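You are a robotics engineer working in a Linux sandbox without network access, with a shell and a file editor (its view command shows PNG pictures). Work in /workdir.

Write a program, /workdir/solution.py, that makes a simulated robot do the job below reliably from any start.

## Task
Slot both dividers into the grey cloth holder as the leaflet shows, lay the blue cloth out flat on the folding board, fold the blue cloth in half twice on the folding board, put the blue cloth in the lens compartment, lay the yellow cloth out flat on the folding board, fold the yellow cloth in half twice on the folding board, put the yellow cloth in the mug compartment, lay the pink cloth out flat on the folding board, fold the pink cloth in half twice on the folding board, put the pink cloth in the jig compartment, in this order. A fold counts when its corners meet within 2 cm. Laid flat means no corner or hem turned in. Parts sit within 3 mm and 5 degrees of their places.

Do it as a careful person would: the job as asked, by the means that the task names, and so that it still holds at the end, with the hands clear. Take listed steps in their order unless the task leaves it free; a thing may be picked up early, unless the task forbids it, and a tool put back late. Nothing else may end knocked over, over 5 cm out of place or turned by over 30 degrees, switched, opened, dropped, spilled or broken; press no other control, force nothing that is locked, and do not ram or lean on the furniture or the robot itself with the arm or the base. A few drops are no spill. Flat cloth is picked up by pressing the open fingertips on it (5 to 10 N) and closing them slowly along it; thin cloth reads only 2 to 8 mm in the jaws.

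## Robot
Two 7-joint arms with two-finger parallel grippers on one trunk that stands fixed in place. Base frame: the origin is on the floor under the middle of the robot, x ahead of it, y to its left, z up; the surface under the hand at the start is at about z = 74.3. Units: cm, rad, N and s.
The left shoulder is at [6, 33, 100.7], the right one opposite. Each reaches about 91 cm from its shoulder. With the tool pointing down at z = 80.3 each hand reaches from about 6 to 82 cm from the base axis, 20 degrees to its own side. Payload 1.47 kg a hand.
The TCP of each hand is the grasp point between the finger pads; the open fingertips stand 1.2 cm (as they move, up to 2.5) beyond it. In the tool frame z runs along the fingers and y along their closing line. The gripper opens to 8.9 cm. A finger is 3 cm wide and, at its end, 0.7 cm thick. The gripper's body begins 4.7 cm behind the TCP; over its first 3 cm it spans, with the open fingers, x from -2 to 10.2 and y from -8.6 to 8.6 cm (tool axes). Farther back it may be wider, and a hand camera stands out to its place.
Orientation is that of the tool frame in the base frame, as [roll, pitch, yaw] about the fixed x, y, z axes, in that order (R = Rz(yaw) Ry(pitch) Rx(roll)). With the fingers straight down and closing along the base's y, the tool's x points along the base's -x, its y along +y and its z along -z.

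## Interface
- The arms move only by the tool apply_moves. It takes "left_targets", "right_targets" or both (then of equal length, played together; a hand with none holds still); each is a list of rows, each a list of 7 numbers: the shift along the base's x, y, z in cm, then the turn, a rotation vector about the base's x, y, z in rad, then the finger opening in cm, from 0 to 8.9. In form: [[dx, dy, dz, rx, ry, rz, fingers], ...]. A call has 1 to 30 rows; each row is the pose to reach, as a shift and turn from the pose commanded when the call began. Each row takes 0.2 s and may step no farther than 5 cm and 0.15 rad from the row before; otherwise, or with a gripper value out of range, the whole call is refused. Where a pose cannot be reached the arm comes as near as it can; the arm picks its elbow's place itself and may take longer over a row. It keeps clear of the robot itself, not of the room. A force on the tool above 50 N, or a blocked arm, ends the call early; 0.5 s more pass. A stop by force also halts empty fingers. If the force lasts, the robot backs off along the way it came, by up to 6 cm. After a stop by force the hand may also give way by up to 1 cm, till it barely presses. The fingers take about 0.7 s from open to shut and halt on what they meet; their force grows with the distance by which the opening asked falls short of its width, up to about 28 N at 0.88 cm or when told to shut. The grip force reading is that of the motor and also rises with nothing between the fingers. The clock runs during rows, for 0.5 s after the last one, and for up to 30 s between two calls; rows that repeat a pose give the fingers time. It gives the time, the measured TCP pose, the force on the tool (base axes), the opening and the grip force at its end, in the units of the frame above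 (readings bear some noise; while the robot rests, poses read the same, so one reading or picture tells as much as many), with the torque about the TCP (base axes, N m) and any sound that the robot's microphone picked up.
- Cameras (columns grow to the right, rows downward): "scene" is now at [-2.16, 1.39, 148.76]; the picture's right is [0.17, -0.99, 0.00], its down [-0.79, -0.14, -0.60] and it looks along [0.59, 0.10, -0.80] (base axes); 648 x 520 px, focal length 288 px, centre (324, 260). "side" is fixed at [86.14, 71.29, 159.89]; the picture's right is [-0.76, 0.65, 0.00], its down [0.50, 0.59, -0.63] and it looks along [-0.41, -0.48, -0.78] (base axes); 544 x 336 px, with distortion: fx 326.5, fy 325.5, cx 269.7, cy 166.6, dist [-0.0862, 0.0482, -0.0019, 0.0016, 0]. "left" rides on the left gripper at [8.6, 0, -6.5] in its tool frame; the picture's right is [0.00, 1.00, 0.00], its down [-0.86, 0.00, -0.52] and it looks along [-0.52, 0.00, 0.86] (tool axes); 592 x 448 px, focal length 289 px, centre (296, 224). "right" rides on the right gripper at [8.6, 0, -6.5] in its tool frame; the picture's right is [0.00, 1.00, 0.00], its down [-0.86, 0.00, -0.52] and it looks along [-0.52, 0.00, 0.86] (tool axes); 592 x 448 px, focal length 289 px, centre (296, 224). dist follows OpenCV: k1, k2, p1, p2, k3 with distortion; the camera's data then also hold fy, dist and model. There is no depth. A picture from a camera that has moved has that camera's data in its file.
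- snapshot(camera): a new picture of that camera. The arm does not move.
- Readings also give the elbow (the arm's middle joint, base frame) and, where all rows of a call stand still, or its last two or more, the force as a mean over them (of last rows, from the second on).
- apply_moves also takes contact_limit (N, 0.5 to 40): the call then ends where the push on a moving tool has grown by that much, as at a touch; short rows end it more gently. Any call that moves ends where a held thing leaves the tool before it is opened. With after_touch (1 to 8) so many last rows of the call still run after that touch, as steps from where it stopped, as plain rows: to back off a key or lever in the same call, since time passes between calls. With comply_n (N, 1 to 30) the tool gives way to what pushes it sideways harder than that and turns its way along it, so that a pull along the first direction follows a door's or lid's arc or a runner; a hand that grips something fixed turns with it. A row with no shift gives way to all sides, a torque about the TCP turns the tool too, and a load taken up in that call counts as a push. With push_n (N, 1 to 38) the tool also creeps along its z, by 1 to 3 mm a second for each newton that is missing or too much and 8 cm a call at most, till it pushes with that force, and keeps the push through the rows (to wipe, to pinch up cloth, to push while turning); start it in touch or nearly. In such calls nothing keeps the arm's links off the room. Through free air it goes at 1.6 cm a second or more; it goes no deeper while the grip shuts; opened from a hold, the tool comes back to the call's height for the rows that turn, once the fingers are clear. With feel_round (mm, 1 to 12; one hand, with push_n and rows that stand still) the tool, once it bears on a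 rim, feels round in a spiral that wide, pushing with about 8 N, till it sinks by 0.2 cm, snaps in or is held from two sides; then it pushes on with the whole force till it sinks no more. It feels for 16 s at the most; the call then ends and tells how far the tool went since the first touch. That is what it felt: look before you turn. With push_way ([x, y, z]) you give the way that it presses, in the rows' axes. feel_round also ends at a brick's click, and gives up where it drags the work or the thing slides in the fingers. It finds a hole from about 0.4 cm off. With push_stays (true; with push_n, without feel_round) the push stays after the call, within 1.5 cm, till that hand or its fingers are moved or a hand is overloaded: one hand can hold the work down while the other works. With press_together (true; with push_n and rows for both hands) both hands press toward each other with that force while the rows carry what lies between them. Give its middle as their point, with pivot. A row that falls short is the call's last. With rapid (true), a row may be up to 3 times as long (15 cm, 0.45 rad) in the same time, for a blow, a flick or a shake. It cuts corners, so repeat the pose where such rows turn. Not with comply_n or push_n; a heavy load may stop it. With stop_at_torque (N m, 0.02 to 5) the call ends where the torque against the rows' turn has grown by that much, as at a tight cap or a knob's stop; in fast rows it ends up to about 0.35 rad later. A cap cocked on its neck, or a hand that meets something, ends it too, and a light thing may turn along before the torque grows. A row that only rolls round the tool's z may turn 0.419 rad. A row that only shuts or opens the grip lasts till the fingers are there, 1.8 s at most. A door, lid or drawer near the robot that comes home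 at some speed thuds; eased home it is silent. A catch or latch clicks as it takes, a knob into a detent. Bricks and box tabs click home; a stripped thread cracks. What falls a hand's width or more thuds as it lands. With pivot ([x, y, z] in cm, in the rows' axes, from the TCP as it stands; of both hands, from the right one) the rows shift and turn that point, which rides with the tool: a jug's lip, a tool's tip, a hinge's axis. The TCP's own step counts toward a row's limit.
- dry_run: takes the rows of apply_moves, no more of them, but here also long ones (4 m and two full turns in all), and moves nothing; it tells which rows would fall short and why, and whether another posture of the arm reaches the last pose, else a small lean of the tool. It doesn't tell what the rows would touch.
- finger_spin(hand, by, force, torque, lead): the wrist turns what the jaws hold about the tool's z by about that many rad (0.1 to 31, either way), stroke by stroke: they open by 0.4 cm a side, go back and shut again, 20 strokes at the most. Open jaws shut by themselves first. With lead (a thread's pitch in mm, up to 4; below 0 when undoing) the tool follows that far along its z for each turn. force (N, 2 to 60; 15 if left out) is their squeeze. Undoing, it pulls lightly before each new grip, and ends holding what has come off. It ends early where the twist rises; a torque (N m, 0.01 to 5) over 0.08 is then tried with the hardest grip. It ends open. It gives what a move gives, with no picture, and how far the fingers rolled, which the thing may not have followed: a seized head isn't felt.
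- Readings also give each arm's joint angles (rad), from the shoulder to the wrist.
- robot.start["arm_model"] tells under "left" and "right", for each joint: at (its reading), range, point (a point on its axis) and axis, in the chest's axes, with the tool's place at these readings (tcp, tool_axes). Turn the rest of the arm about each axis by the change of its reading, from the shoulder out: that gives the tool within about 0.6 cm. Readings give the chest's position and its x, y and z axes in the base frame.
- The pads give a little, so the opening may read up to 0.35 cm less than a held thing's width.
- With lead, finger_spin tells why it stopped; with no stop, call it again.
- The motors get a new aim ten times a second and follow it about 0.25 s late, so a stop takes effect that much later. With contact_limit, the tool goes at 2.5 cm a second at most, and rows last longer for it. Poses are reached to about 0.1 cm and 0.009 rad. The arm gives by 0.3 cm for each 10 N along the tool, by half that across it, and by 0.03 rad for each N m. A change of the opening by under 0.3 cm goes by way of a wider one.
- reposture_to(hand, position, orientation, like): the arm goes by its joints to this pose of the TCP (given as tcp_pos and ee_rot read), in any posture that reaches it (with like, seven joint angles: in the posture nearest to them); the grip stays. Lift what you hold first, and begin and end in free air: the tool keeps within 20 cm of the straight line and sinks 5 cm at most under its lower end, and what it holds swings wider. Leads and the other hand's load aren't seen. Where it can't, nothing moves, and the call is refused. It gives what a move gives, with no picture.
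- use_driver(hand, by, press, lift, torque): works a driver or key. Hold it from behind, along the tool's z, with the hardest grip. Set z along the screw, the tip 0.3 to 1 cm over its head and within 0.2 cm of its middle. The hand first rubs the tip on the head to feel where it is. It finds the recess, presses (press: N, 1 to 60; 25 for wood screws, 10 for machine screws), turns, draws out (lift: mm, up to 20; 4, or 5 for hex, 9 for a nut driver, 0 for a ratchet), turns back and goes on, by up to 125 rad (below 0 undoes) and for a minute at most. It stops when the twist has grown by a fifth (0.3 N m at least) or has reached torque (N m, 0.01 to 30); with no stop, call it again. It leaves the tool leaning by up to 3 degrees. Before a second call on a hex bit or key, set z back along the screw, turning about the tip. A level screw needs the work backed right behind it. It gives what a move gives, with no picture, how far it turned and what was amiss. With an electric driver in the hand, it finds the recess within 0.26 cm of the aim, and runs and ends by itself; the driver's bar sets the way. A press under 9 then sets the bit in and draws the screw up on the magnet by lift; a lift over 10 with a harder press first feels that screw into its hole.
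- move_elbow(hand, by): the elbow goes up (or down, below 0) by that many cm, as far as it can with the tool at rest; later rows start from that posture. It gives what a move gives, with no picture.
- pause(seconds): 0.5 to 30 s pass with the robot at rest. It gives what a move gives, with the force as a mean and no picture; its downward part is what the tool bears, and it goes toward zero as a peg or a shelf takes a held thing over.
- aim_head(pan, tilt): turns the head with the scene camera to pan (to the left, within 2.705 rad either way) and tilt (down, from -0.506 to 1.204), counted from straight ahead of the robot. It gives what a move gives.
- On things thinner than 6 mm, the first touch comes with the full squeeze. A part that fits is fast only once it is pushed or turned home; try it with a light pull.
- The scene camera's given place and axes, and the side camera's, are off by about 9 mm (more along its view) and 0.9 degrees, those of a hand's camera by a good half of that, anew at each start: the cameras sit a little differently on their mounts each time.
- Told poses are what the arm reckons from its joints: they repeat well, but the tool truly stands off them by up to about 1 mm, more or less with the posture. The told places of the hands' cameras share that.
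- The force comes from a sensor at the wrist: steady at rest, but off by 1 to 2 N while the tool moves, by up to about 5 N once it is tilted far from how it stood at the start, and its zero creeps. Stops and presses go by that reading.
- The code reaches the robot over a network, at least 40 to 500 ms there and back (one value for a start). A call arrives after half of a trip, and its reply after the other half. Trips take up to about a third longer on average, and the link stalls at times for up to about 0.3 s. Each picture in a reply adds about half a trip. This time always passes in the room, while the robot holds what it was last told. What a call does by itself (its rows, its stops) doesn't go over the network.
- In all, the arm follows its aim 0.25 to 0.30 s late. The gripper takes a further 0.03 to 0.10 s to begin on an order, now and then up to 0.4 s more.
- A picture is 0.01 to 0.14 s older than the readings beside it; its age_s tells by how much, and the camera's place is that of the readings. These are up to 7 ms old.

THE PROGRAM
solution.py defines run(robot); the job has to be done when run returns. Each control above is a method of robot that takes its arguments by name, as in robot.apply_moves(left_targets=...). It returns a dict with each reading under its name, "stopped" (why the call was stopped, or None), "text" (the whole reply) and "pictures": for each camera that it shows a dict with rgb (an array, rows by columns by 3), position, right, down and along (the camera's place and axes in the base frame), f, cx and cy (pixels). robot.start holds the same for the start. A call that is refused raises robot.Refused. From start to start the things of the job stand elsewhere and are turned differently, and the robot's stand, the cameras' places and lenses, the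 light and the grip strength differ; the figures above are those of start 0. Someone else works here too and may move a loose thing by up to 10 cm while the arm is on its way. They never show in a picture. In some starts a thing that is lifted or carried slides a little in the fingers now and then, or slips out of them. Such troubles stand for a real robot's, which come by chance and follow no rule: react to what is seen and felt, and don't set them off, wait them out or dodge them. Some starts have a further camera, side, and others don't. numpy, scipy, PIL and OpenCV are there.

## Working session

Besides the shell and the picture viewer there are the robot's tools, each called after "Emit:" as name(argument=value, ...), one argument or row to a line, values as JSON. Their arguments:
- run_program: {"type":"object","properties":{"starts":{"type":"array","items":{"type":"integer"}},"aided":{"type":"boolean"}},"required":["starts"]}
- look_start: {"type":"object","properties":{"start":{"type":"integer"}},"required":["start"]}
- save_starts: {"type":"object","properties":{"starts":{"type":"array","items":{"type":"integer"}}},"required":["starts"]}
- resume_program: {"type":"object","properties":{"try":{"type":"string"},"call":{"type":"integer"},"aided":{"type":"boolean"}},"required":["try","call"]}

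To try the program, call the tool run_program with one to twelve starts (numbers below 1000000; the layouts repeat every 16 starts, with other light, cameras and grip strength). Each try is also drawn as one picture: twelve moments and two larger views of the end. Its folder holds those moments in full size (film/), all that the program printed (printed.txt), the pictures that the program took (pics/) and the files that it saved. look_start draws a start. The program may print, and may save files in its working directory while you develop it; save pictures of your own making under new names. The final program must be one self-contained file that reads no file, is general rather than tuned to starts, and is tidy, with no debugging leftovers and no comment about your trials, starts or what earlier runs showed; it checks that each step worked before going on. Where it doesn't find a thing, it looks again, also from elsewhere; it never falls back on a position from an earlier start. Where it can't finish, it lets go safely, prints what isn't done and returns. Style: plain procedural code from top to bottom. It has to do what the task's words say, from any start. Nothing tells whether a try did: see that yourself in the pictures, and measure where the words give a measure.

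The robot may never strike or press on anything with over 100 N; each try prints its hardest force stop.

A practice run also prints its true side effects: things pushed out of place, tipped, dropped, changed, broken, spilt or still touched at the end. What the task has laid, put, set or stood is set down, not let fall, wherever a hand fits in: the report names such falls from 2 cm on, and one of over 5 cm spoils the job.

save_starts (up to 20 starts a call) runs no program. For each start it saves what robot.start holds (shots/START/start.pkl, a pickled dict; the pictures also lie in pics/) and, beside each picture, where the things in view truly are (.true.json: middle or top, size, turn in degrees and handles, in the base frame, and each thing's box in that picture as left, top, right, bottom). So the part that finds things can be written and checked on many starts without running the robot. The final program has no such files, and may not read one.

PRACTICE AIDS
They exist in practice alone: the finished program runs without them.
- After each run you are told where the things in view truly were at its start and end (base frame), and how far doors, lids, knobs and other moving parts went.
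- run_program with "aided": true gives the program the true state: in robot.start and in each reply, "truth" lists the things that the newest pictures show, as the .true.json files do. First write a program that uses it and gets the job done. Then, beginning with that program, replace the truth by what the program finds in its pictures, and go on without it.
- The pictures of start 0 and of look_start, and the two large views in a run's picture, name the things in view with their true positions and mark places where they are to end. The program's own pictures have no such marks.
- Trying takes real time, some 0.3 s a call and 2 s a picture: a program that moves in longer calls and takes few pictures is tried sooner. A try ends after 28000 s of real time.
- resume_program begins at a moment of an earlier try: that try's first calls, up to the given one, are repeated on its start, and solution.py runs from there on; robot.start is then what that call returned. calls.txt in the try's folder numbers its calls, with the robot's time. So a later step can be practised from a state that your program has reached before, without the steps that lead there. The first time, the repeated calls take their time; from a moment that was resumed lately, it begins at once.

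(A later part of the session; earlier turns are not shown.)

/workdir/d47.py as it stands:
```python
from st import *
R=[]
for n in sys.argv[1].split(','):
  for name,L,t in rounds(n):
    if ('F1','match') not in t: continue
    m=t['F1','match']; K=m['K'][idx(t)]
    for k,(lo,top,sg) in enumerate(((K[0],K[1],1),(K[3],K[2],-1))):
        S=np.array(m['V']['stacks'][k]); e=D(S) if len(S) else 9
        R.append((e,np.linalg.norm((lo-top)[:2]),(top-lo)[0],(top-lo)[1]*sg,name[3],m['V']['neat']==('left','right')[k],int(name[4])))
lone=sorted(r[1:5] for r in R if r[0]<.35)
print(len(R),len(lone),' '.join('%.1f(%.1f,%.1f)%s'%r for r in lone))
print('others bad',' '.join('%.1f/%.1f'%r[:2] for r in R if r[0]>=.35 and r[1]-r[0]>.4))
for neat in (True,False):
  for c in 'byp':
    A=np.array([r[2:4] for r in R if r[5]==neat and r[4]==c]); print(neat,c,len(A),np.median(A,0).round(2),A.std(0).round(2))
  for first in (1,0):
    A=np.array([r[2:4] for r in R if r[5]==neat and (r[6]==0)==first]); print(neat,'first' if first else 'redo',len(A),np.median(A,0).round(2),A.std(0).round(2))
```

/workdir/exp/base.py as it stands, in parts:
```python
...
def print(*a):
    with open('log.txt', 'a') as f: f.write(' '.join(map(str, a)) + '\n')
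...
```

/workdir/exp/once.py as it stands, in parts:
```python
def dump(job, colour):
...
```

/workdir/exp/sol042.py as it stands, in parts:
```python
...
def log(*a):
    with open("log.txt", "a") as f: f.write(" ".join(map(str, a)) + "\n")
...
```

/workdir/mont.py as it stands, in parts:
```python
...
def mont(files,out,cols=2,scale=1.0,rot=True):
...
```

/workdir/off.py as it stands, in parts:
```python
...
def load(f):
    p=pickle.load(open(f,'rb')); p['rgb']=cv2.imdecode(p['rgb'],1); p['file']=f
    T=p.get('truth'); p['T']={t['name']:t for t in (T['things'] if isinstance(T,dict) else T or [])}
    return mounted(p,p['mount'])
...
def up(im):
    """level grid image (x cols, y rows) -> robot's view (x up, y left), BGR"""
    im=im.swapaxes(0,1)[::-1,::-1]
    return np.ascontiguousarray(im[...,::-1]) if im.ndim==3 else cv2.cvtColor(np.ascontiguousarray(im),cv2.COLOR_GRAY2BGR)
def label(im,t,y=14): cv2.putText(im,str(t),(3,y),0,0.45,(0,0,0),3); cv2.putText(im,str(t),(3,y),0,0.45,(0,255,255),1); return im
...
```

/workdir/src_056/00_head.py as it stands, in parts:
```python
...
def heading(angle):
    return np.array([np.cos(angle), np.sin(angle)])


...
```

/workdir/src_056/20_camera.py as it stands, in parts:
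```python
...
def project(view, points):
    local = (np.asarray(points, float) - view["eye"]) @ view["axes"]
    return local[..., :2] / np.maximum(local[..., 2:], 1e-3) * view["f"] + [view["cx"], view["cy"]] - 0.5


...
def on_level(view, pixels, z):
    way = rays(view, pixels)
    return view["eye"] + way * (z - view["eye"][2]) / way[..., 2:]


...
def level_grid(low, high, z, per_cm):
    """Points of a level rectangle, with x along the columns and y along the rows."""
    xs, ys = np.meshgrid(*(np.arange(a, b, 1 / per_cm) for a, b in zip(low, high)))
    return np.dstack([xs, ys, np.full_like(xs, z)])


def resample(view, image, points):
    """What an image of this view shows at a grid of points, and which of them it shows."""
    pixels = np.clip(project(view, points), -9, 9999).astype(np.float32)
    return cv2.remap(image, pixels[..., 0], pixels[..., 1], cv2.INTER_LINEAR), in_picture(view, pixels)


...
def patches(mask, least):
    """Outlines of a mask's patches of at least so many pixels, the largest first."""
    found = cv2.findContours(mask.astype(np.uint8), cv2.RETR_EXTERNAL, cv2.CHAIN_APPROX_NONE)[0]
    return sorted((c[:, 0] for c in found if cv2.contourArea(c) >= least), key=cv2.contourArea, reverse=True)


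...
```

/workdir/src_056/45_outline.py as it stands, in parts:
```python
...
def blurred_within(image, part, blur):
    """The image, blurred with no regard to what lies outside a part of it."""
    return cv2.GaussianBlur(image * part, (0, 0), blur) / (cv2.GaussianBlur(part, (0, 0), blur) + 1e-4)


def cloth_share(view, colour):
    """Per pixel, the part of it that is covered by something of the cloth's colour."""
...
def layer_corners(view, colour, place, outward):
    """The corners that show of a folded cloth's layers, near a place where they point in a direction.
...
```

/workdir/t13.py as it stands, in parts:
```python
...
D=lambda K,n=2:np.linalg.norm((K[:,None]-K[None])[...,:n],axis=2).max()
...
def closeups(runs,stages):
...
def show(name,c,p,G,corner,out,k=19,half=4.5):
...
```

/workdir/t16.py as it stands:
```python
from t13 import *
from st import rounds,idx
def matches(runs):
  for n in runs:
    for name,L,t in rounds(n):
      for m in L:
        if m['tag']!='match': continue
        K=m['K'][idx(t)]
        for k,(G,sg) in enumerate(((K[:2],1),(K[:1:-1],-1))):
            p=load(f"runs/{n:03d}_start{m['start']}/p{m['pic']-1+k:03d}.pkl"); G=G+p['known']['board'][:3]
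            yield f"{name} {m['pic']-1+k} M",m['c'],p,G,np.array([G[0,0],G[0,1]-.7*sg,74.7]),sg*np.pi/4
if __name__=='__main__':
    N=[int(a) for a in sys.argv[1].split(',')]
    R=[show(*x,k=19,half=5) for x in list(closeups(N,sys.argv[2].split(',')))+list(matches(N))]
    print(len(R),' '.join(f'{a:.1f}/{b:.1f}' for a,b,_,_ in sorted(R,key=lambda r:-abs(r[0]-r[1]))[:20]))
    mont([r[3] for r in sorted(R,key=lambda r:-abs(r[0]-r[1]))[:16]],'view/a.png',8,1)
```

```bash
cd /workdir && cat t13.py; cat st.py; cat exp/c3.py | head -5; ls runs | awk -F_ '{print $1}' | sort | uniq -c | tail -12; cat src/10_motion.py src/20_camera.py
```

```text
from off import *
import json,glob,sys
D=lambda K,n=2:np.linalg.norm((K[:,None]-K[None])[...,:n],axis=2).max()
P=dict(thr=0.006,noise=2.0,lev=0.7,arm=3.0,disc=9,cov=0.37,z=0.5,z4=0.8,near=4.0,b1=1.2,b2=3.5)
def closeups(runs,stages):
    for n in runs:
        for d in sorted(glob.glob(f'runs/{n:03d}_*')):
            M=[m for m in map(json.loads,open(d+'/marks.jsonl')) if (m['stage'],m['tag'])==('L','end')]
            for l in open(d+'/log.txt'):
                w=l.split()
                if len(w)>9 and w[1]=='photo' and w[4]=='c' and w[5] in stages:
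                    p=load(f'{d}/{w[2]}.pkl'); c=w[6]; corner=np.array([float(w[7]),float(w[8])]); out=float(w[9])
                    if c+' cloth' not in p['T']: continue
                    K=np.array([m for m in M if m['pic']<int(w[2][1:])][-1]['K']); i=[int(np.argmax(K[:,0]*sx+K[:,1]*sy)) for sx,sy in ((-1,1),(1,1),(1,-1),(-1,-1))]
                    K=np.array(p['T'][c+' cloth']['own_corners'])[i]
                    K=K if w[5]!='F1' else K[:2] if out>0 else K[:1:-1]
                    yield f"{n}:{d.split('start')[1]}{c[0]} {w[2][1:]} {w[5]}",c,p,K,np.append(corner,74.3+(P['z'] if w[5]=='F1' else P['z4'])),out
def show(name,c,p,G,corner,out,k=19,half=4.5):
    T=np.array(layer_corners(p,c,corner,out)); S=[]; est=D(T) if len(T) else -1
    mid=corner[:2]-1.5*heading(out)
    pts=level_grid(mid-half,mid+half,corner[2],k); im=resample(p,p['rgb'].astype(np.float32),pts)[0]; mask=resample(p,cloth_share(p,c),pts)[0]>0.5
    g=im.mean(axis=2); med=np.median(g[mask])
    im=np.clip(np.where(mask[...,None],np.clip((g/med-1)*2.5+1,0.2,2)[...,None]*np.array([130,130,130]),[60,90,60]),0,255).astype(np.uint8)
    px=lambda q:tuple(int(x) for x in ((q[:2]-mid+half)*k).round())
    for q in S: cv2.circle(im,px(q),2,(0,255,0),1)
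    for j,q in enumerate(T): cv2.circle(im,px(q),5,(0,200,255) if j else (255,255,0),1)
    for q in G: cv2.circle(im,px(on_level(p,project(p,q),corner[2])),2,(255,0,0),-1)
    err=np.linalg.norm(T[0]-G[-1,:2]) if len(T) else 9
    return D(G),est,err,label(label(up(im),f"{name}"),f"{D(G):.1f} est {est:.1f} e{err:.1f}",30)
if __name__=='__main__':
    for a in sys.argv[3:]: P[a.split('=')[0]]=float(a.split('=')[1])
    R=[show(*x) for x in closeups([int(a) for a in sys.argv[1].split(',')],sys.argv[2].split(','))]
    print(' '.join(f'{a:.1f}/{b:.1f}' for a,b,_,_ in sorted(R,key=lambda r:-r[0]))); print('top err',np.sort([r[2] for r in R])[::-1][:12])
    mont([r[3] for r in sorted(R,key=lambda r:-max(abs(r[0]-r[1]),r[2]))[:27]],'view/a.png',9,1)
from marks import *
D=lambda K,n=2:np.linalg.norm((K[:,None]-K[None])[...,:n],axis=2).max()
def rounds(n):
    for d in sorted(glob.glob(f'/workdir/runs/{int(n):03d}_*'),key=lambda d:int(d.split('start')[-1])):
        try: A=[json.loads(l) for l in open(d+'/marks.jsonl')]
        except FileNotFoundError: continue
        for m in A: m['K']=np.array(m['K'])
        for c in ('blue','yellow','pink'):
            for r in range(20):
                L=[m for m in A if m['c']==c and m['round']==r]
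                if L: yield '%3d%s%d'%(L[0]['start'],c[0],r),L,{(m['stage'],m['tag']):m for m in L}
def idx(t):
    K=t['L','end']['K']; return [int(np.argmax(K[:,0]*sx+K[:,1]*sy)) for sx,sy in ((-1,1),(1,1),(1,-1),(-1,-1))]
if __name__=='__main__':
  for name,L,t in rounds(sys.argv[1]):
    acts=''.join(m['tag'][0]+('%d'%min(99,100*m['open']) if len(sys.argv)>2 else '') for m in L if m['stage']=='L' and re.match('fetch|pull$|turn|spread|unfold|wipe|comb|over',m['tag']))
    s=name+' %-6s'%acts
    if ('L','end') in t: s+=' %.2f'%t['L','end']['open']; i=idx(t)
    if ('F1','end') in t:
        K=t['F1','end']['K'][i]; s+=' F1 %s |%s z%.1f'%(f((K[1]-K[0])[:2]),f((K[2]-K[3])[:2]),K[:,2].max())
    elif ('F1','servo') in t: V=t['F1','servo']['V']; s+=' abort %s %s'%(f(V['seen_left']),f(V['seen_right']))
    if ('F2','end') in t:
        K=t['F2','end']['K'][i]; s+=' F2 %s z%.1f D %.1f'%(f((K[3]-K[0])[:2]),K[:,2].max(),D(K))
    if ('S','end') in t: K=t['S','end']['K']; s+=' S %.1f (%.1f)'%(D(K),D(K,3))
    print(s,'@%d'%L[-1]['t'],*[L[-1]['V'].get(k) for k in sys.argv[3:]])
import os, json
START = int(os.getcwd().split("start")[-1].split("_")[0]) if "start" in os.getcwd() else 0
def mark(job, c, tag):
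    t = truth(c + " cloth")
    if t is None: return
     12 045
     12 046
      3 047
     12 048
     10 049
     12 050
     12 051
     12 052
      1 053
     12 054
     12 055
     12 056
def swung(q, pivot, turn):
    """A pose, turned about a point by a rotation vector."""
    rotation = Rotation.from_rotvec(turn)
    return pose_of(pivot + rotation.apply(q[:3] - pivot), rotation.as_matrix() @ tool_axes(q), q[3] + turn[2], q[6])


def drawn_back(opening):
    """How much shorter the fingers are at an opening than at their longest."""
    return FINGER_LINK - np.sqrt(FINGER_LINK ** 2 - (opening / 2 - 0.9) ** 2)


# ---------------------------------------------------------------- moving

def connect(robot):
    """The record of all that is known of the robot and the things."""
    start = robot.start
    job = {"robot": robot, "pose": {}, "aim": {}, "shoulder": {}, "mount": {}, "slotted": 0}
    job["opening"] = {h: min(start[h + "_opening"], WIDE) for h in HANDS}
    for hand in HANDS:
        joint = np.array(start["arm_model"][hand]["point"][0])
        job["shoulder"][hand] = start["chest position"] + joint @ np.array(start["chest axes"])
    take_readings(job, start)
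    return job


def take_readings(job, reply):
    job["reply"] = reply
    for hand in HANDS:
        axes = Rotation.from_euler("xyz", reply[hand + "_ee_rot"]).as_matrix()
        tip = reply[hand + "_tcp_pos"] + TIP * axes[:, 2]
        near = azimuth(job, hand, tip) + SIDE[hand] * reply[hand + "_joint angles"][6]
        job["pose"][hand] = pose_of(tip, axes, near, job["opening"][hand])
    return reply


def azimuth(job, hand, point):
    """Direction from the shoulder to a point: the yaw at which the wrist is in mid range."""
    return bearing(np.asarray(point)[:2] - job["shoulder"][hand][:2])


def stretch(job, hand, q):
    """Distance from the shoulder to the wrist at a pose."""
    down = tool_axes(q)[:, 2]
    span = q[:3] - HAND_LENGTH * down - job["shoulder"][hand]
    along = span @ down
    return np.hypot(along, np.linalg.norm(span - along * down) - WRIST_OFFSET)


def within_reach(job, hand, q):
    """The pose, leaning no more than the arm needs to get there."""
    q = np.array(q, float)
    for _ in range(25):
        if stretch(job, hand, q) < ARM_LENGTH - 2.5:
            break
        q[4:6] += 0.03 * heading(azimuth(job, hand, q))
    return q


def fell_short(reply):
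    return bool(reply["stopped"]) or "out of reach" in reply["text"]


def send(job, rows, **options):
    for hand in rows:
        job["opening"][hand] = rows[hand][-1][6]
        job["aim"].pop(hand, None)
    targets = {h + "_targets": np.array(rows[h], float).tolist() for h in rows}
    return take_readings(job, job["robot"].apply_moves(**targets, **options))


def row_between(start, end):
    first, last = tool_axes(start), tool_axes(end)
    shift = end[:3] - start[:3] - TIP * (last - first)[:, 2]
    return [*shift, *Rotation.from_matrix(last @ first.T).as_rotvec(), np.clip(end[6], 0, WIDE)]


def commanded(job, hand):
    """The pose that the hand was last told to take, as far as that is known."""
    return job["aim"].get(hand, job["pose"][hand])


def move(job, ways, step=4.3, turn=0.13, hold=0, **options):
    """Take each hand through its poses, in time with the other. True if it got to the end."""
    ways = {h: np.vstack([commanded(job, h), way]) for h, way in ways.items()}
    legs = np.diff(np.array(list(ways.values())), axis=1)
    counts = np.maximum(np.linalg.norm(legs[..., :3], axis=2) / step,
                        np.linalg.norm(legs[..., 3:6], axis=2) / turn).max(axis=0)
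    times = [i + k / n for i, n in enumerate(counts.astype(int) + 1) for k in range(1, n + 1)]
    times += times[-1:] * hold
    for part in np.array_split(times, (len(times) + 29) // 30):
        poses = {h: np.transpose([np.interp(part, range(len(way)), c) for c in way.T]) for h, way in ways.items()}
        rows = {h: [row_between(commanded(job, h), q) for q in poses[h]] for h in ways}
        if fell_short(send(job, rows, **options)):
            return False
        for hand in ways:
            lag = job["pose"][hand] - poses[hand][-1]
            if np.abs(lag[:3]).max() < 0.25 and np.abs(lag[3:6]).max() < 0.025:
                job["aim"][hand] = poses[hand][-1] + 0.4 * lag
    return True


def set_fingers(job, hands, opening, rows=1, **options):
    """Open or shut the fingers evenly over some rows, with the arms at rest."""
    steps = {h: np.linspace(job["opening"][h], opening, rows + 1)[1:] for h in hands}
    return send(job, {h: [[0] * 6 + [w] for w in steps[h]] for h in hands}, **options)


def touch_down(job, hand, lowest, force=3.0, step=0.25):
    """Lower the hand till it meets something. The fingertips' height then, or None."""
    if move(job, {hand: changed(commanded(job, hand), z=lowest)}, step=step, contact_limit=force):
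        return None
    return job["pose"][hand][2]


def rise(job, hands, z, **options):
    move(job, {h: changed(commanded(job, h), z=max(z, job["pose"][h][2])) for h in hands}, **options)


def untwist(job, hand):
    """Bring an arm that has wound itself up back to its plain posture, with the hand where it is."""
    joints, ahead = job["reply"][hand + "_joint angles"], azimuth(job, hand, job["pose"][hand])
    if max(abs(joints[0] - ahead), abs(joints[2]), abs(joints[4])) > 1.2:
        like = [ahead, 0, 0, joints[3], 0, abs(joints[5]), SIDE[hand] * (job["pose"][hand][3] - ahead)]
        with contextlib.suppress(job["robot"].Refused):
            take_readings(job, job["robot"].reposture_to(
                hand=hand, position=job["reply"][hand + "_tcp_pos"], orientation=job["reply"][hand + "_ee_rot"],
                like=[float(angle) for angle in like]))
            job["aim"].pop(hand, None)


# ---------------------------------------------------------------- seeing

def photo(job, camera):
    return dict(job["robot"].snapshot(camera=camera)["pictures"][camera], camera=camera)


def mounted(picture, mounts):
    """The picture with its camera's place and axes corrected for how it sits on its mount."""
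    mount = mounts.get(picture["camera"], np.zeros(6))
    axes = np.column_stack([picture["right"], picture["down"], picture["along"]])
    return dict(picture, eye=picture["position"] + axes @ mount[:3],
                axes=axes @ Rotation.from_rotvec(mount[3:6]).as_matrix())


def look(job, camera):
    return mounted(photo(job, camera), job["mount"])


def project(view, points):
    local = (np.asarray(points, float) - view["eye"]) @ view["axes"]
    return local[..., :2] / np.maximum(local[..., 2:], 1e-3) * view["f"] + [view["cx"], view["cy"]] - 0.5


def rays(view, pixels):
    flat = (np.asarray(pixels, float) + 0.5 - [view["cx"], view["cy"]]) / view["f"]
    return np.concatenate([flat, np.ones_like(flat[..., :1])], axis=-1) @ view["axes"].T


def on_level(view, pixels, z):
    way = rays(view, pixels)
    return view["eye"] + way * (z - view["eye"][2]) / way[..., 2:]


def in_picture(view, pixels, margin=2):
    size = np.array(view["rgb"].shape[1::-1])
    return np.all((pixels >= margin) & (pixels <= size - 1 - margin), axis=-1)


def level_grid(low, high, z, per_cm):
    """Points of a level rectangle, with x along the columns and y along the rows."""
    xs, ys = np.meshgrid(*(np.arange(a, b, 1 / per_cm) for a, b in zip(low, high)))
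    return np.dstack([xs, ys, np.full_like(xs, z)])


def resample(view, image, points):
    """What an image of this view shows at a grid of points, and which of them it shows."""
    pixels = np.clip(project(view, points), -9, 9999).astype(np.float32)
    return cv2.remap(image, pixels[..., 0], pixels[..., 1], cv2.INTER_LINEAR), in_picture(view, pixels)


def viewing_pose(job, hand, target, height, yaw, slant):
    """A pose whose camera looks down on the target past the open fingers, as steeply as it can."""
    target = np.asarray(target, float)[:3]
    outward = heading(azimuth(job, hand, target))
    for more in np.arange(0, 0.8, 0.04):
        q = pose((0, 0), 0, yaw, 0.33 * heading(yaw) + slant + more * outward, WIDE)
        axes = tool_axes(q)
        q[:3] = target - axes @ (height * np.array([-np.sin(0.33), 0, np.cos(0.33)]) + CAMERA_AT)
        if stretch(job, hand, q) < ARM_LENGTH - 3:
            break
    return q


def look_at(job, hand, target, height=34.0, yaw=None, slant=(0.0, 0.0)):
    ahead = azimuth(job, hand, target)
    yaw = ahead if yaw is None else wrapped(yaw, ahead)
    for _ in range(2):
        arrived = move(job, {hand: viewing_pose(job, hand, target, height, yaw, slant)}, hold=2)
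        untwist(job, hand)
        if arrived:
            break
    return look(job, hand)


def colourfulness(view, colour):
    """Per pixel, the saturation if the hue is that of the named colour, and else zero."""
    hue, spread = HUES[colour]
    hsv = cv2.cvtColor(cv2.GaussianBlur(view["rgb"].astype(np.float32), (0, 0), 0.7), cv2.COLOR_RGB2HSV)
    near = np.abs(wrapped(hsv[..., 0], hue, 360) - hue) < spread
    return hsv[..., 1] * near * (hsv[..., 2] > 20)


def patches(mask, least):
    """Outlines of a mask's patches of at least so many pixels, the largest first."""
    found = cv2.findContours(mask.astype(np.uint8), cv2.RETR_EXTERNAL, cv2.CHAIN_APPROX_NONE)[0]
    return sorted((c[:, 0] for c in found if cv2.contourArea(c) >= least), key=cv2.contourArea, reverse=True)


def middle_of(outline):
    moments = cv2.moments(np.asarray(outline, np.float32))
    return np.array([moments["m10"], moments["m01"]]) / moments["m00"]
```

```bash
cd /workdir && cat > t17.py <<'EOF'
from t16 import *
X=list(matches([int(a) for a in sys.argv[1].split(',')]))
R=[show(*x,k=19,half=5) for x in X]
L=[r for r in R if r[0]-r[1]>0.5 and r[0]>1.3]
print(len(R),len(L))
G=[r for r in R if r[1]<.35 and r[0]<1.0][:24-min(len(L),16)]
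mont([r[3] for r in sorted(L,key=lambda r:-r[0])[:16]+G],'view/a.png',8,1)
EOF
time python3 t17.py 54,55,56; python3 d47.py 54,55,56
```

```text
392 18
240 87 0.0(0.0,0.0)p 0.1(-0.1,0.0)p 0.1(0.1,-0.1)p 0.2(0.0,-0.2)b 0.2(-0.1,0.2)b 0.2(-0.2,-0.1)b 0.2(-0.2,-0.1)y 0.2(0.2,0.1)p 0.2(0.1,-0.2)b 0.2(0.1,-0.2)b 0.3(0.2,-0.2)y 0.3(0.0,-0.3)p 0.3(0.0,-0.3)y 0.3(0.0,-0.3)y 0.3(0.1,0.3)y 0.3(0.3,-0.1)y 0.3(0.3,0.1)p 0.3(0.3,-0.1)y 0.3(0.3,0.1)b 0.4(-0.2,-0.3)b 0.4(0.2,-0.3)p 0.4(-0.3,-0.2)b 0.4(0.2,0.3)b 0.4(0.3,0.2)b 0.4(0.0,-0.4)b 0.4(0.0,0.4)p 0.4(0.4,0.1)b 0.4(0.1,-0.4)p 0.4(0.4,-0.1)y 0.4(0.3,-0.3)y 0.4(0.3,0.3)y 0.4(0.3,-0.3)p 0.4(-0.2,-0.4)b 0.4(0.2,0.4)b 0.4(0.2,-0.4)b 0.4(0.4,0.2)b 0.4(0.2,-0.4)b 0.4(0.4,-0.2)b 0.5(0.5,0.0)y 0.5(0.3,-0.4)y 0.5(-0.1,-0.5)b 0.5(0.5,0.2)y 0.5(0.2,-0.5)p 0.5(0.2,-0.5)y 0.6(-0.5,-0.3)b 0.6(0.0,-0.6)b 0.6(0.0,0.6)y 0.6(0.6,-0.1)y 0.6(-0.1,0.6)p 0.6(0.6,-0.2)p 0.6(0.6,-0.2)y 0.6(0.6,-0.2)p 0.7(0.7,0.0)b 0.7(0.5,0.5)y 0.7(0.7,-0.1)p 0.7(0.7,-0.1)b 0.7(0.7,-0.2)y 0.8(0.6,0.5)b 0.8(0.8,0.0)p 0.8(0.8,-0.1)p 0.8(0.2,-0.8)b 0.8(0.8,-0.2)b 0.9(0.8,0.3)y 0.9(-0.7,-0.5)y 0.9(0.4,-0.8)b 0.9(0.9,0.0)b 0.9(0.9,-0.2)y 0.9(0.9,0.2)b 0.9(-0.5,-0.8)y 0.9(0.3,-0.9)p 1.0(0.4,-0.9)p 1.0(0.7,0.7)b 1.1(1.1,0.0)p 1.1(1.1,0.1)p 1.3(0.6,1.1)b 1.3(0.7,-1.1)y 1.3(1.3,0.2)y 1.4(-0.1,-1.4)y 1.4(1.4,-0.2)p 1.5(-0.8,-1.3)b 1.7(-1.2,-1.2)p 1.9(-1.1,-1.5)y 2.0(1.7,1.0)y 2.0(1.7,1.1)b 2.6(-1.9,-1.8)y 2.9(-1.2,-2.6)y 3.0(-1.6,-2.5)y
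others bad 0.6/1.7 0.6/1.1 0.9/1.4 1.3/2.7
True b 54 [ 0.2 -1. ] [0.7 0.4]
True y 38 [ 0.1 -1. ] [0.8 0.6]
True p 28 [ 0.2 -0.9] [0.8 0.5]
True first 72 [ 0.2 -0.9] [0.6 0.4]
True redo 48 [ 0.2 -1.1] [0.9 0.6]
False b 54 [ 0.1 -0.2] [0.6 0.5]
False y 38 [ 0.1 -0.1] [0.9 0.5]
False p 28 [ 0.5 -0.1] [0.6 0.5]
False first 72 [ 0.3 -0.2] [0.6 0.5]
False redo 48 [0.1 0. ] [0.9 0.5]
real	1m15.366s
user	1m11.067s
sys	0m4.605s
```

View /workdir/view/a.png

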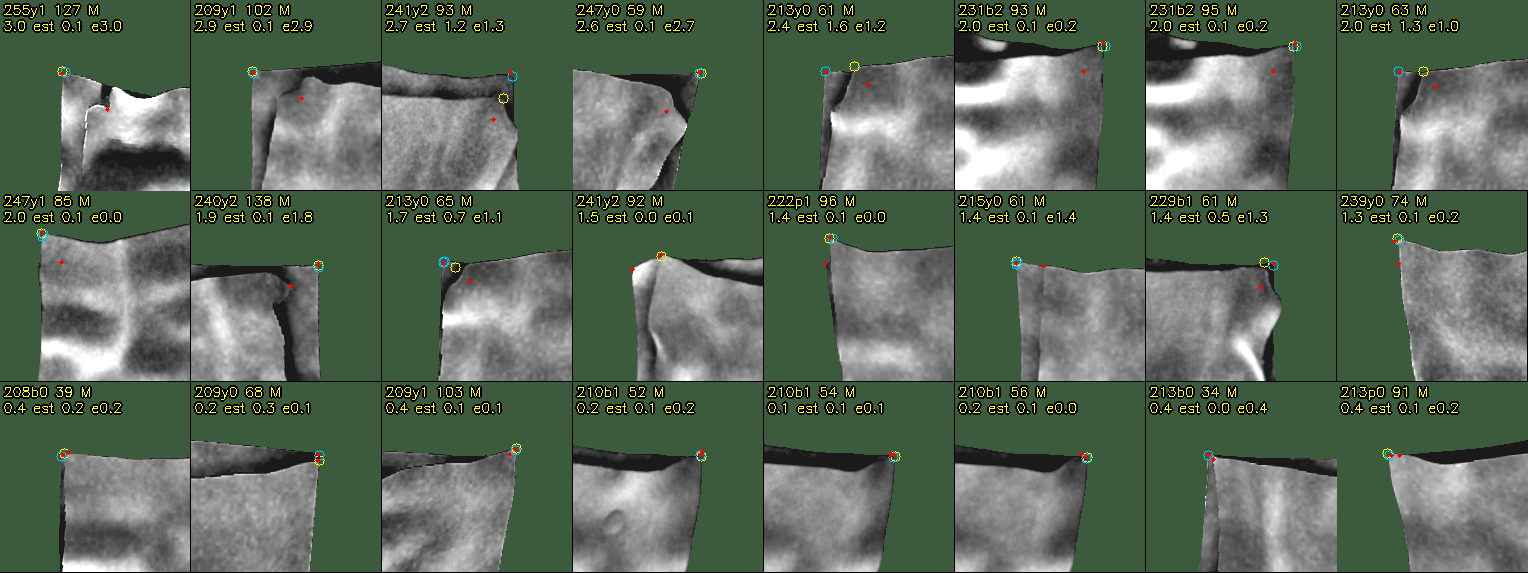

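```bash
cd /workdir && cat > t18.py <<'EOF'
from t16 import *
import pickle
X=list(closeups([52,54,55,56],['S','F2']))+list(matches([54,55,56]))
out=[]
for name,colour,view,G,place,outward in X:
    points = level_grid(place[:2] - 8, place[:2] + 8, place[2], 15)
    covered = cv2.fillPoly(np.zeros(points.shape[:2], np.float32), patches(resample(view, cloth_share(view, colour), points)[0] > 0.5, 0)[:1], 1)
    light = resample(view, np.log(view["rgb"].astype(np.float32).max(axis=2) + 5), points)[0]
    Gp=np.array([on_level(view,project(view,q),place[2]) for q in G])
    out.append(dict(name=name,c=colour,G=G,Gp=Gp,place=place,outward=outward,covered=covered.astype(np.uint8),light=light,T=np.array(layer_corners(view,colour,place,outward))))
pickle.dump(out,open('crops.pkl','wb')); print(len(out))
EOF
time python3 t18.py
cat > t19.py <<'EOF'
from t13 import *
import pickle
C=pickle.load(open('crops.pkl','rb'))
def top_tip(x,thr=1.5,grow=3):
    place,outward,light=x['place'],x['outward'],x['light']; covered=x['covered'].astype(np.float32)
    points = level_grid(place[:2] - 8, place[:2] + 8, place[2], 15)
    inner = cv2.erode(covered, np.ones((3, 3)))
    if 'e' not in x:
        fine, coarse = (np.dstack(np.gradient(image)[::-1]) for image in (blurred_within(light, inner, 1.2), blurred_within(light, inner, 3.5)))
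        grain = np.median(np.append(np.abs(fine - coarse)[inner > 0], 0))
        sharp = np.clip(1 - 1.25 * np.linalg.norm(coarse, axis=2) / (np.linalg.norm(fine, axis=2) + 1e-6), 0, 1)
        x['e'] = np.float32(fine * (sharp * inner)[..., None] / max(0.005, 3 * grain))
    e=x['e']; mag=np.linalg.norm(e,axis=2)
    wall=(mag>thr)&(-e@heading(outward)>-0.2*mag)
    free=cv2.erode(np.uint8(inner*~wall),cv2.getStructuringElement(cv2.MORPH_ELLIPSE,(grow,grow)))
    P=patches(free,0)[0]; pts=points[P[:,1],P[:,0],:2]
    return pts[(pts@heading(outward)).argmax()],free,P
def pic(x,tip,P):
    l=x['light']; m=x['covered']>0; g=np.exp(l-np.median(l[m]))
    im=np.clip(np.where(m[...,None],np.clip((g-1)*2.5+1,0.2,2)[...,None]*np.array([130,130,130]),[60,90,60]),0,255).astype(np.uint8)
    im[P[:,1],P[:,0]]=(0,255,0)
    px=lambda q:tuple(int(v) for v in ((q[:2]-x['place'][:2]+8)*15).round())
    for q in x['T']: cv2.circle(im,px(q),5,(0,200,255),1)
    cv2.circle(im,px(tip),4,(255,255,0),1)
    for q in x['Gp']: cv2.circle(im,px(q),2,(255,0,0),-1)
    c=np.array(px(x['place'][:2]-2*heading(x['outward'])))
    return label(label(up(im[c[1]-80:c[1]+80,c[0]-80:c[0]+80]),x['name']),'%.1f %.1f>%.1f'%(D(x['G']),x['old'],x['new']),30)
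if __name__=='__main__':
  for thr,grow in eval(sys.argv[1]):
    for x in C:
        tip,free,P=top_tip(x,thr,grow); T=x['T']; x['tip']=tip; x['P']=P
        x['old']=D(T) if len(T) else 9
        x['back']=min((T-tip)@heading(x['outward'])) if len(T) else 0
        x['new']=D(np.vstack([T,tip])) if len(T) and x['back']>float(sys.argv[2]) else x['old']
    for st in ('M','F2','S'):
        L=[x for x in C if x['name'].endswith(st)]
        print(thr,grow,st,len(L),'bad>1.9:',sum(D(x['G'])>1.9 for x in L),'missed old/new',*[sum(D(x['G'])>1.9 and x[k]<1.6 for x in L) for k in ('old','new')],'false alarm',*[sum(D(x['G'])<1.4 and x[k]>1.7 for x in L) for k in ('old','new')],'changed',sum(x['new']>x['old']+.2 for x in L))
  L=sorted(C,key=lambda x:x['old']-x['new'])[:36]
  mont([pic(x,x['tip'],x['P']) for x in L],'view/a.png',9,1)
EOF
time python3 t19.py "[(1,3),(1,5),(2,5),(2,7),(1.5,7),(1.5,5)]" 1.0
```

```text
Traceback (most recent call last):
  File "/workdir/t18.py", line 3, in <module>
    X=list(closeups([52,54,55,56],['S','F2']))+list(matches([54,55,56]))
      ~~~~^^^^^^^^^^^^^^^^^^^^^^^^^^^^^^^^^^^^
  File "/workdir/t13.py", line 8, in closeups
    M=[m for m in map(json.loads,open(d+'/marks.jsonl')) if (m['stage'],m['tag'])==('L','end')]
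                                 ~~~~^^^^^^^^^^^^^^^^^^
FileNotFoundError: [Errno 2] No such file or directory: 'runs/055_start237/marks.jsonl'

real	0m1.946s
user	0m1.720s
sys	0m0.195s
Traceback (most recent call last):
  File "/workdir/t19.py", line 3, in <module>
    C=pickle.load(open('crops.pkl','rb'))
                  ~~~~^^^^^^^^^^^^^^^^^^
FileNotFoundError: [Errno 2] No such file or directory: 'crops.pkl'

real	0m0.465s
user	0m0.582s
sys	0m0.068s
```

View /workdir/view/a.png

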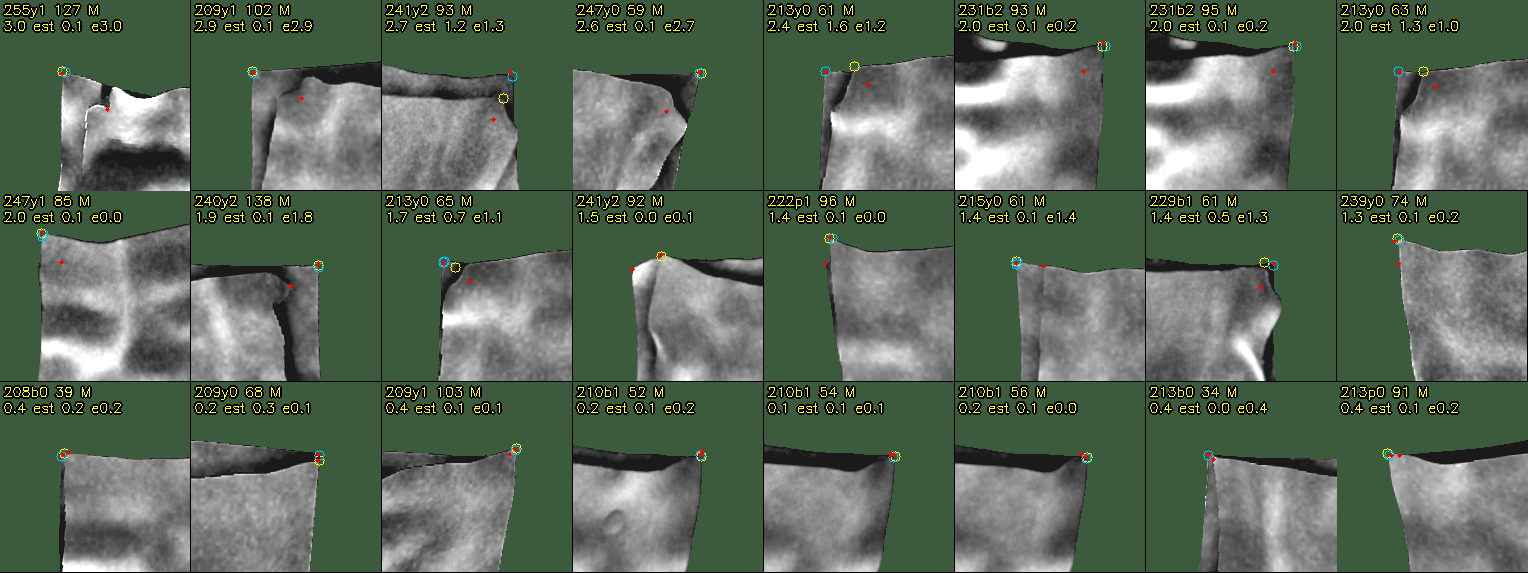

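```bash
cd /workdir && sed -i "s|            M=\[m for m in map(json.loads,open(d+'/marks.jsonl'))|            if not glob.glob(d+'/marks.jsonl'): continue\n&|" t13.py && time python3 t18.py && time python3 t19.py "[(1,3),(1,5),(2,5),(2,7),(1.5,7),(1.5,5)]" 1.0
```

```text
593
1 3 M 392 bad>1.9: 39 missed old/new 9 8 false alarm 4 4 changed 1
1 3 F2 111 bad>1.9: 29 missed old/new 11 11 false alarm 0 0 changed 0
1 3 S 90 bad>1.9: 31 missed old/new 13 13 false alarm 0 0 changed 0
1 5 M 392 bad>1.9: 39 missed old/new 9 8 false alarm 4 4 changed 2
1 5 F2 111 bad>1.9: 29 missed old/new 11 11 false alarm 0 0 changed 0
1 5 S 90 bad>1.9: 31 missed old/new 13 13 false alarm 0 0 changed 0
2 5 M 392 bad>1.9: 39 missed old/new 9 8 false alarm 4 4 changed 1
2 5 F2 111 bad>1.9: 29 missed old/new 11 11 false alarm 0 0 changed 0
2 5 S 90 bad>1.9: 31 missed old/new 13 13 false alarm 0 0 changed 0
2 7 M 392 bad>1.9: 39 missed old/new 9 8 false alarm 4 4 changed 1
2 7 F2 111 bad>1.9: 29 missed old/new 11 11 false alarm 0 0 changed 0
2 7 S 90 bad>1.9: 31 missed old/new 13 13 false alarm 0 0 changed 0
1.5 7 M 392 bad>1.9: 39 missed old/new 9 8 false alarm 4 4 changed 1
1.5 7 F2 111 bad>1.9: 29 missed old/new 11 11 false alarm 0 0 changed 0
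1.5 7 S 90 bad>1.9: 31 missed old/new 13 13 false alarm 0 0 changed 0
1.5 5 M 392 bad>1.9: 39 missed old/new 9 8 false alarm 4 4 changed 1
1.5 5 F2 111 bad>1.9: 29 missed old/new 11 11 false alarm 0 0 changed 0
1.5 5 S 90 bad>1.9: 31 missed old/new 13 13 false alarm 0 0 changed 0
real	1m58.152s
user	1m51.501s
sys	0m7.318s

real	0m13.128s
user	0m10.639s
sys	0m2.673s
```

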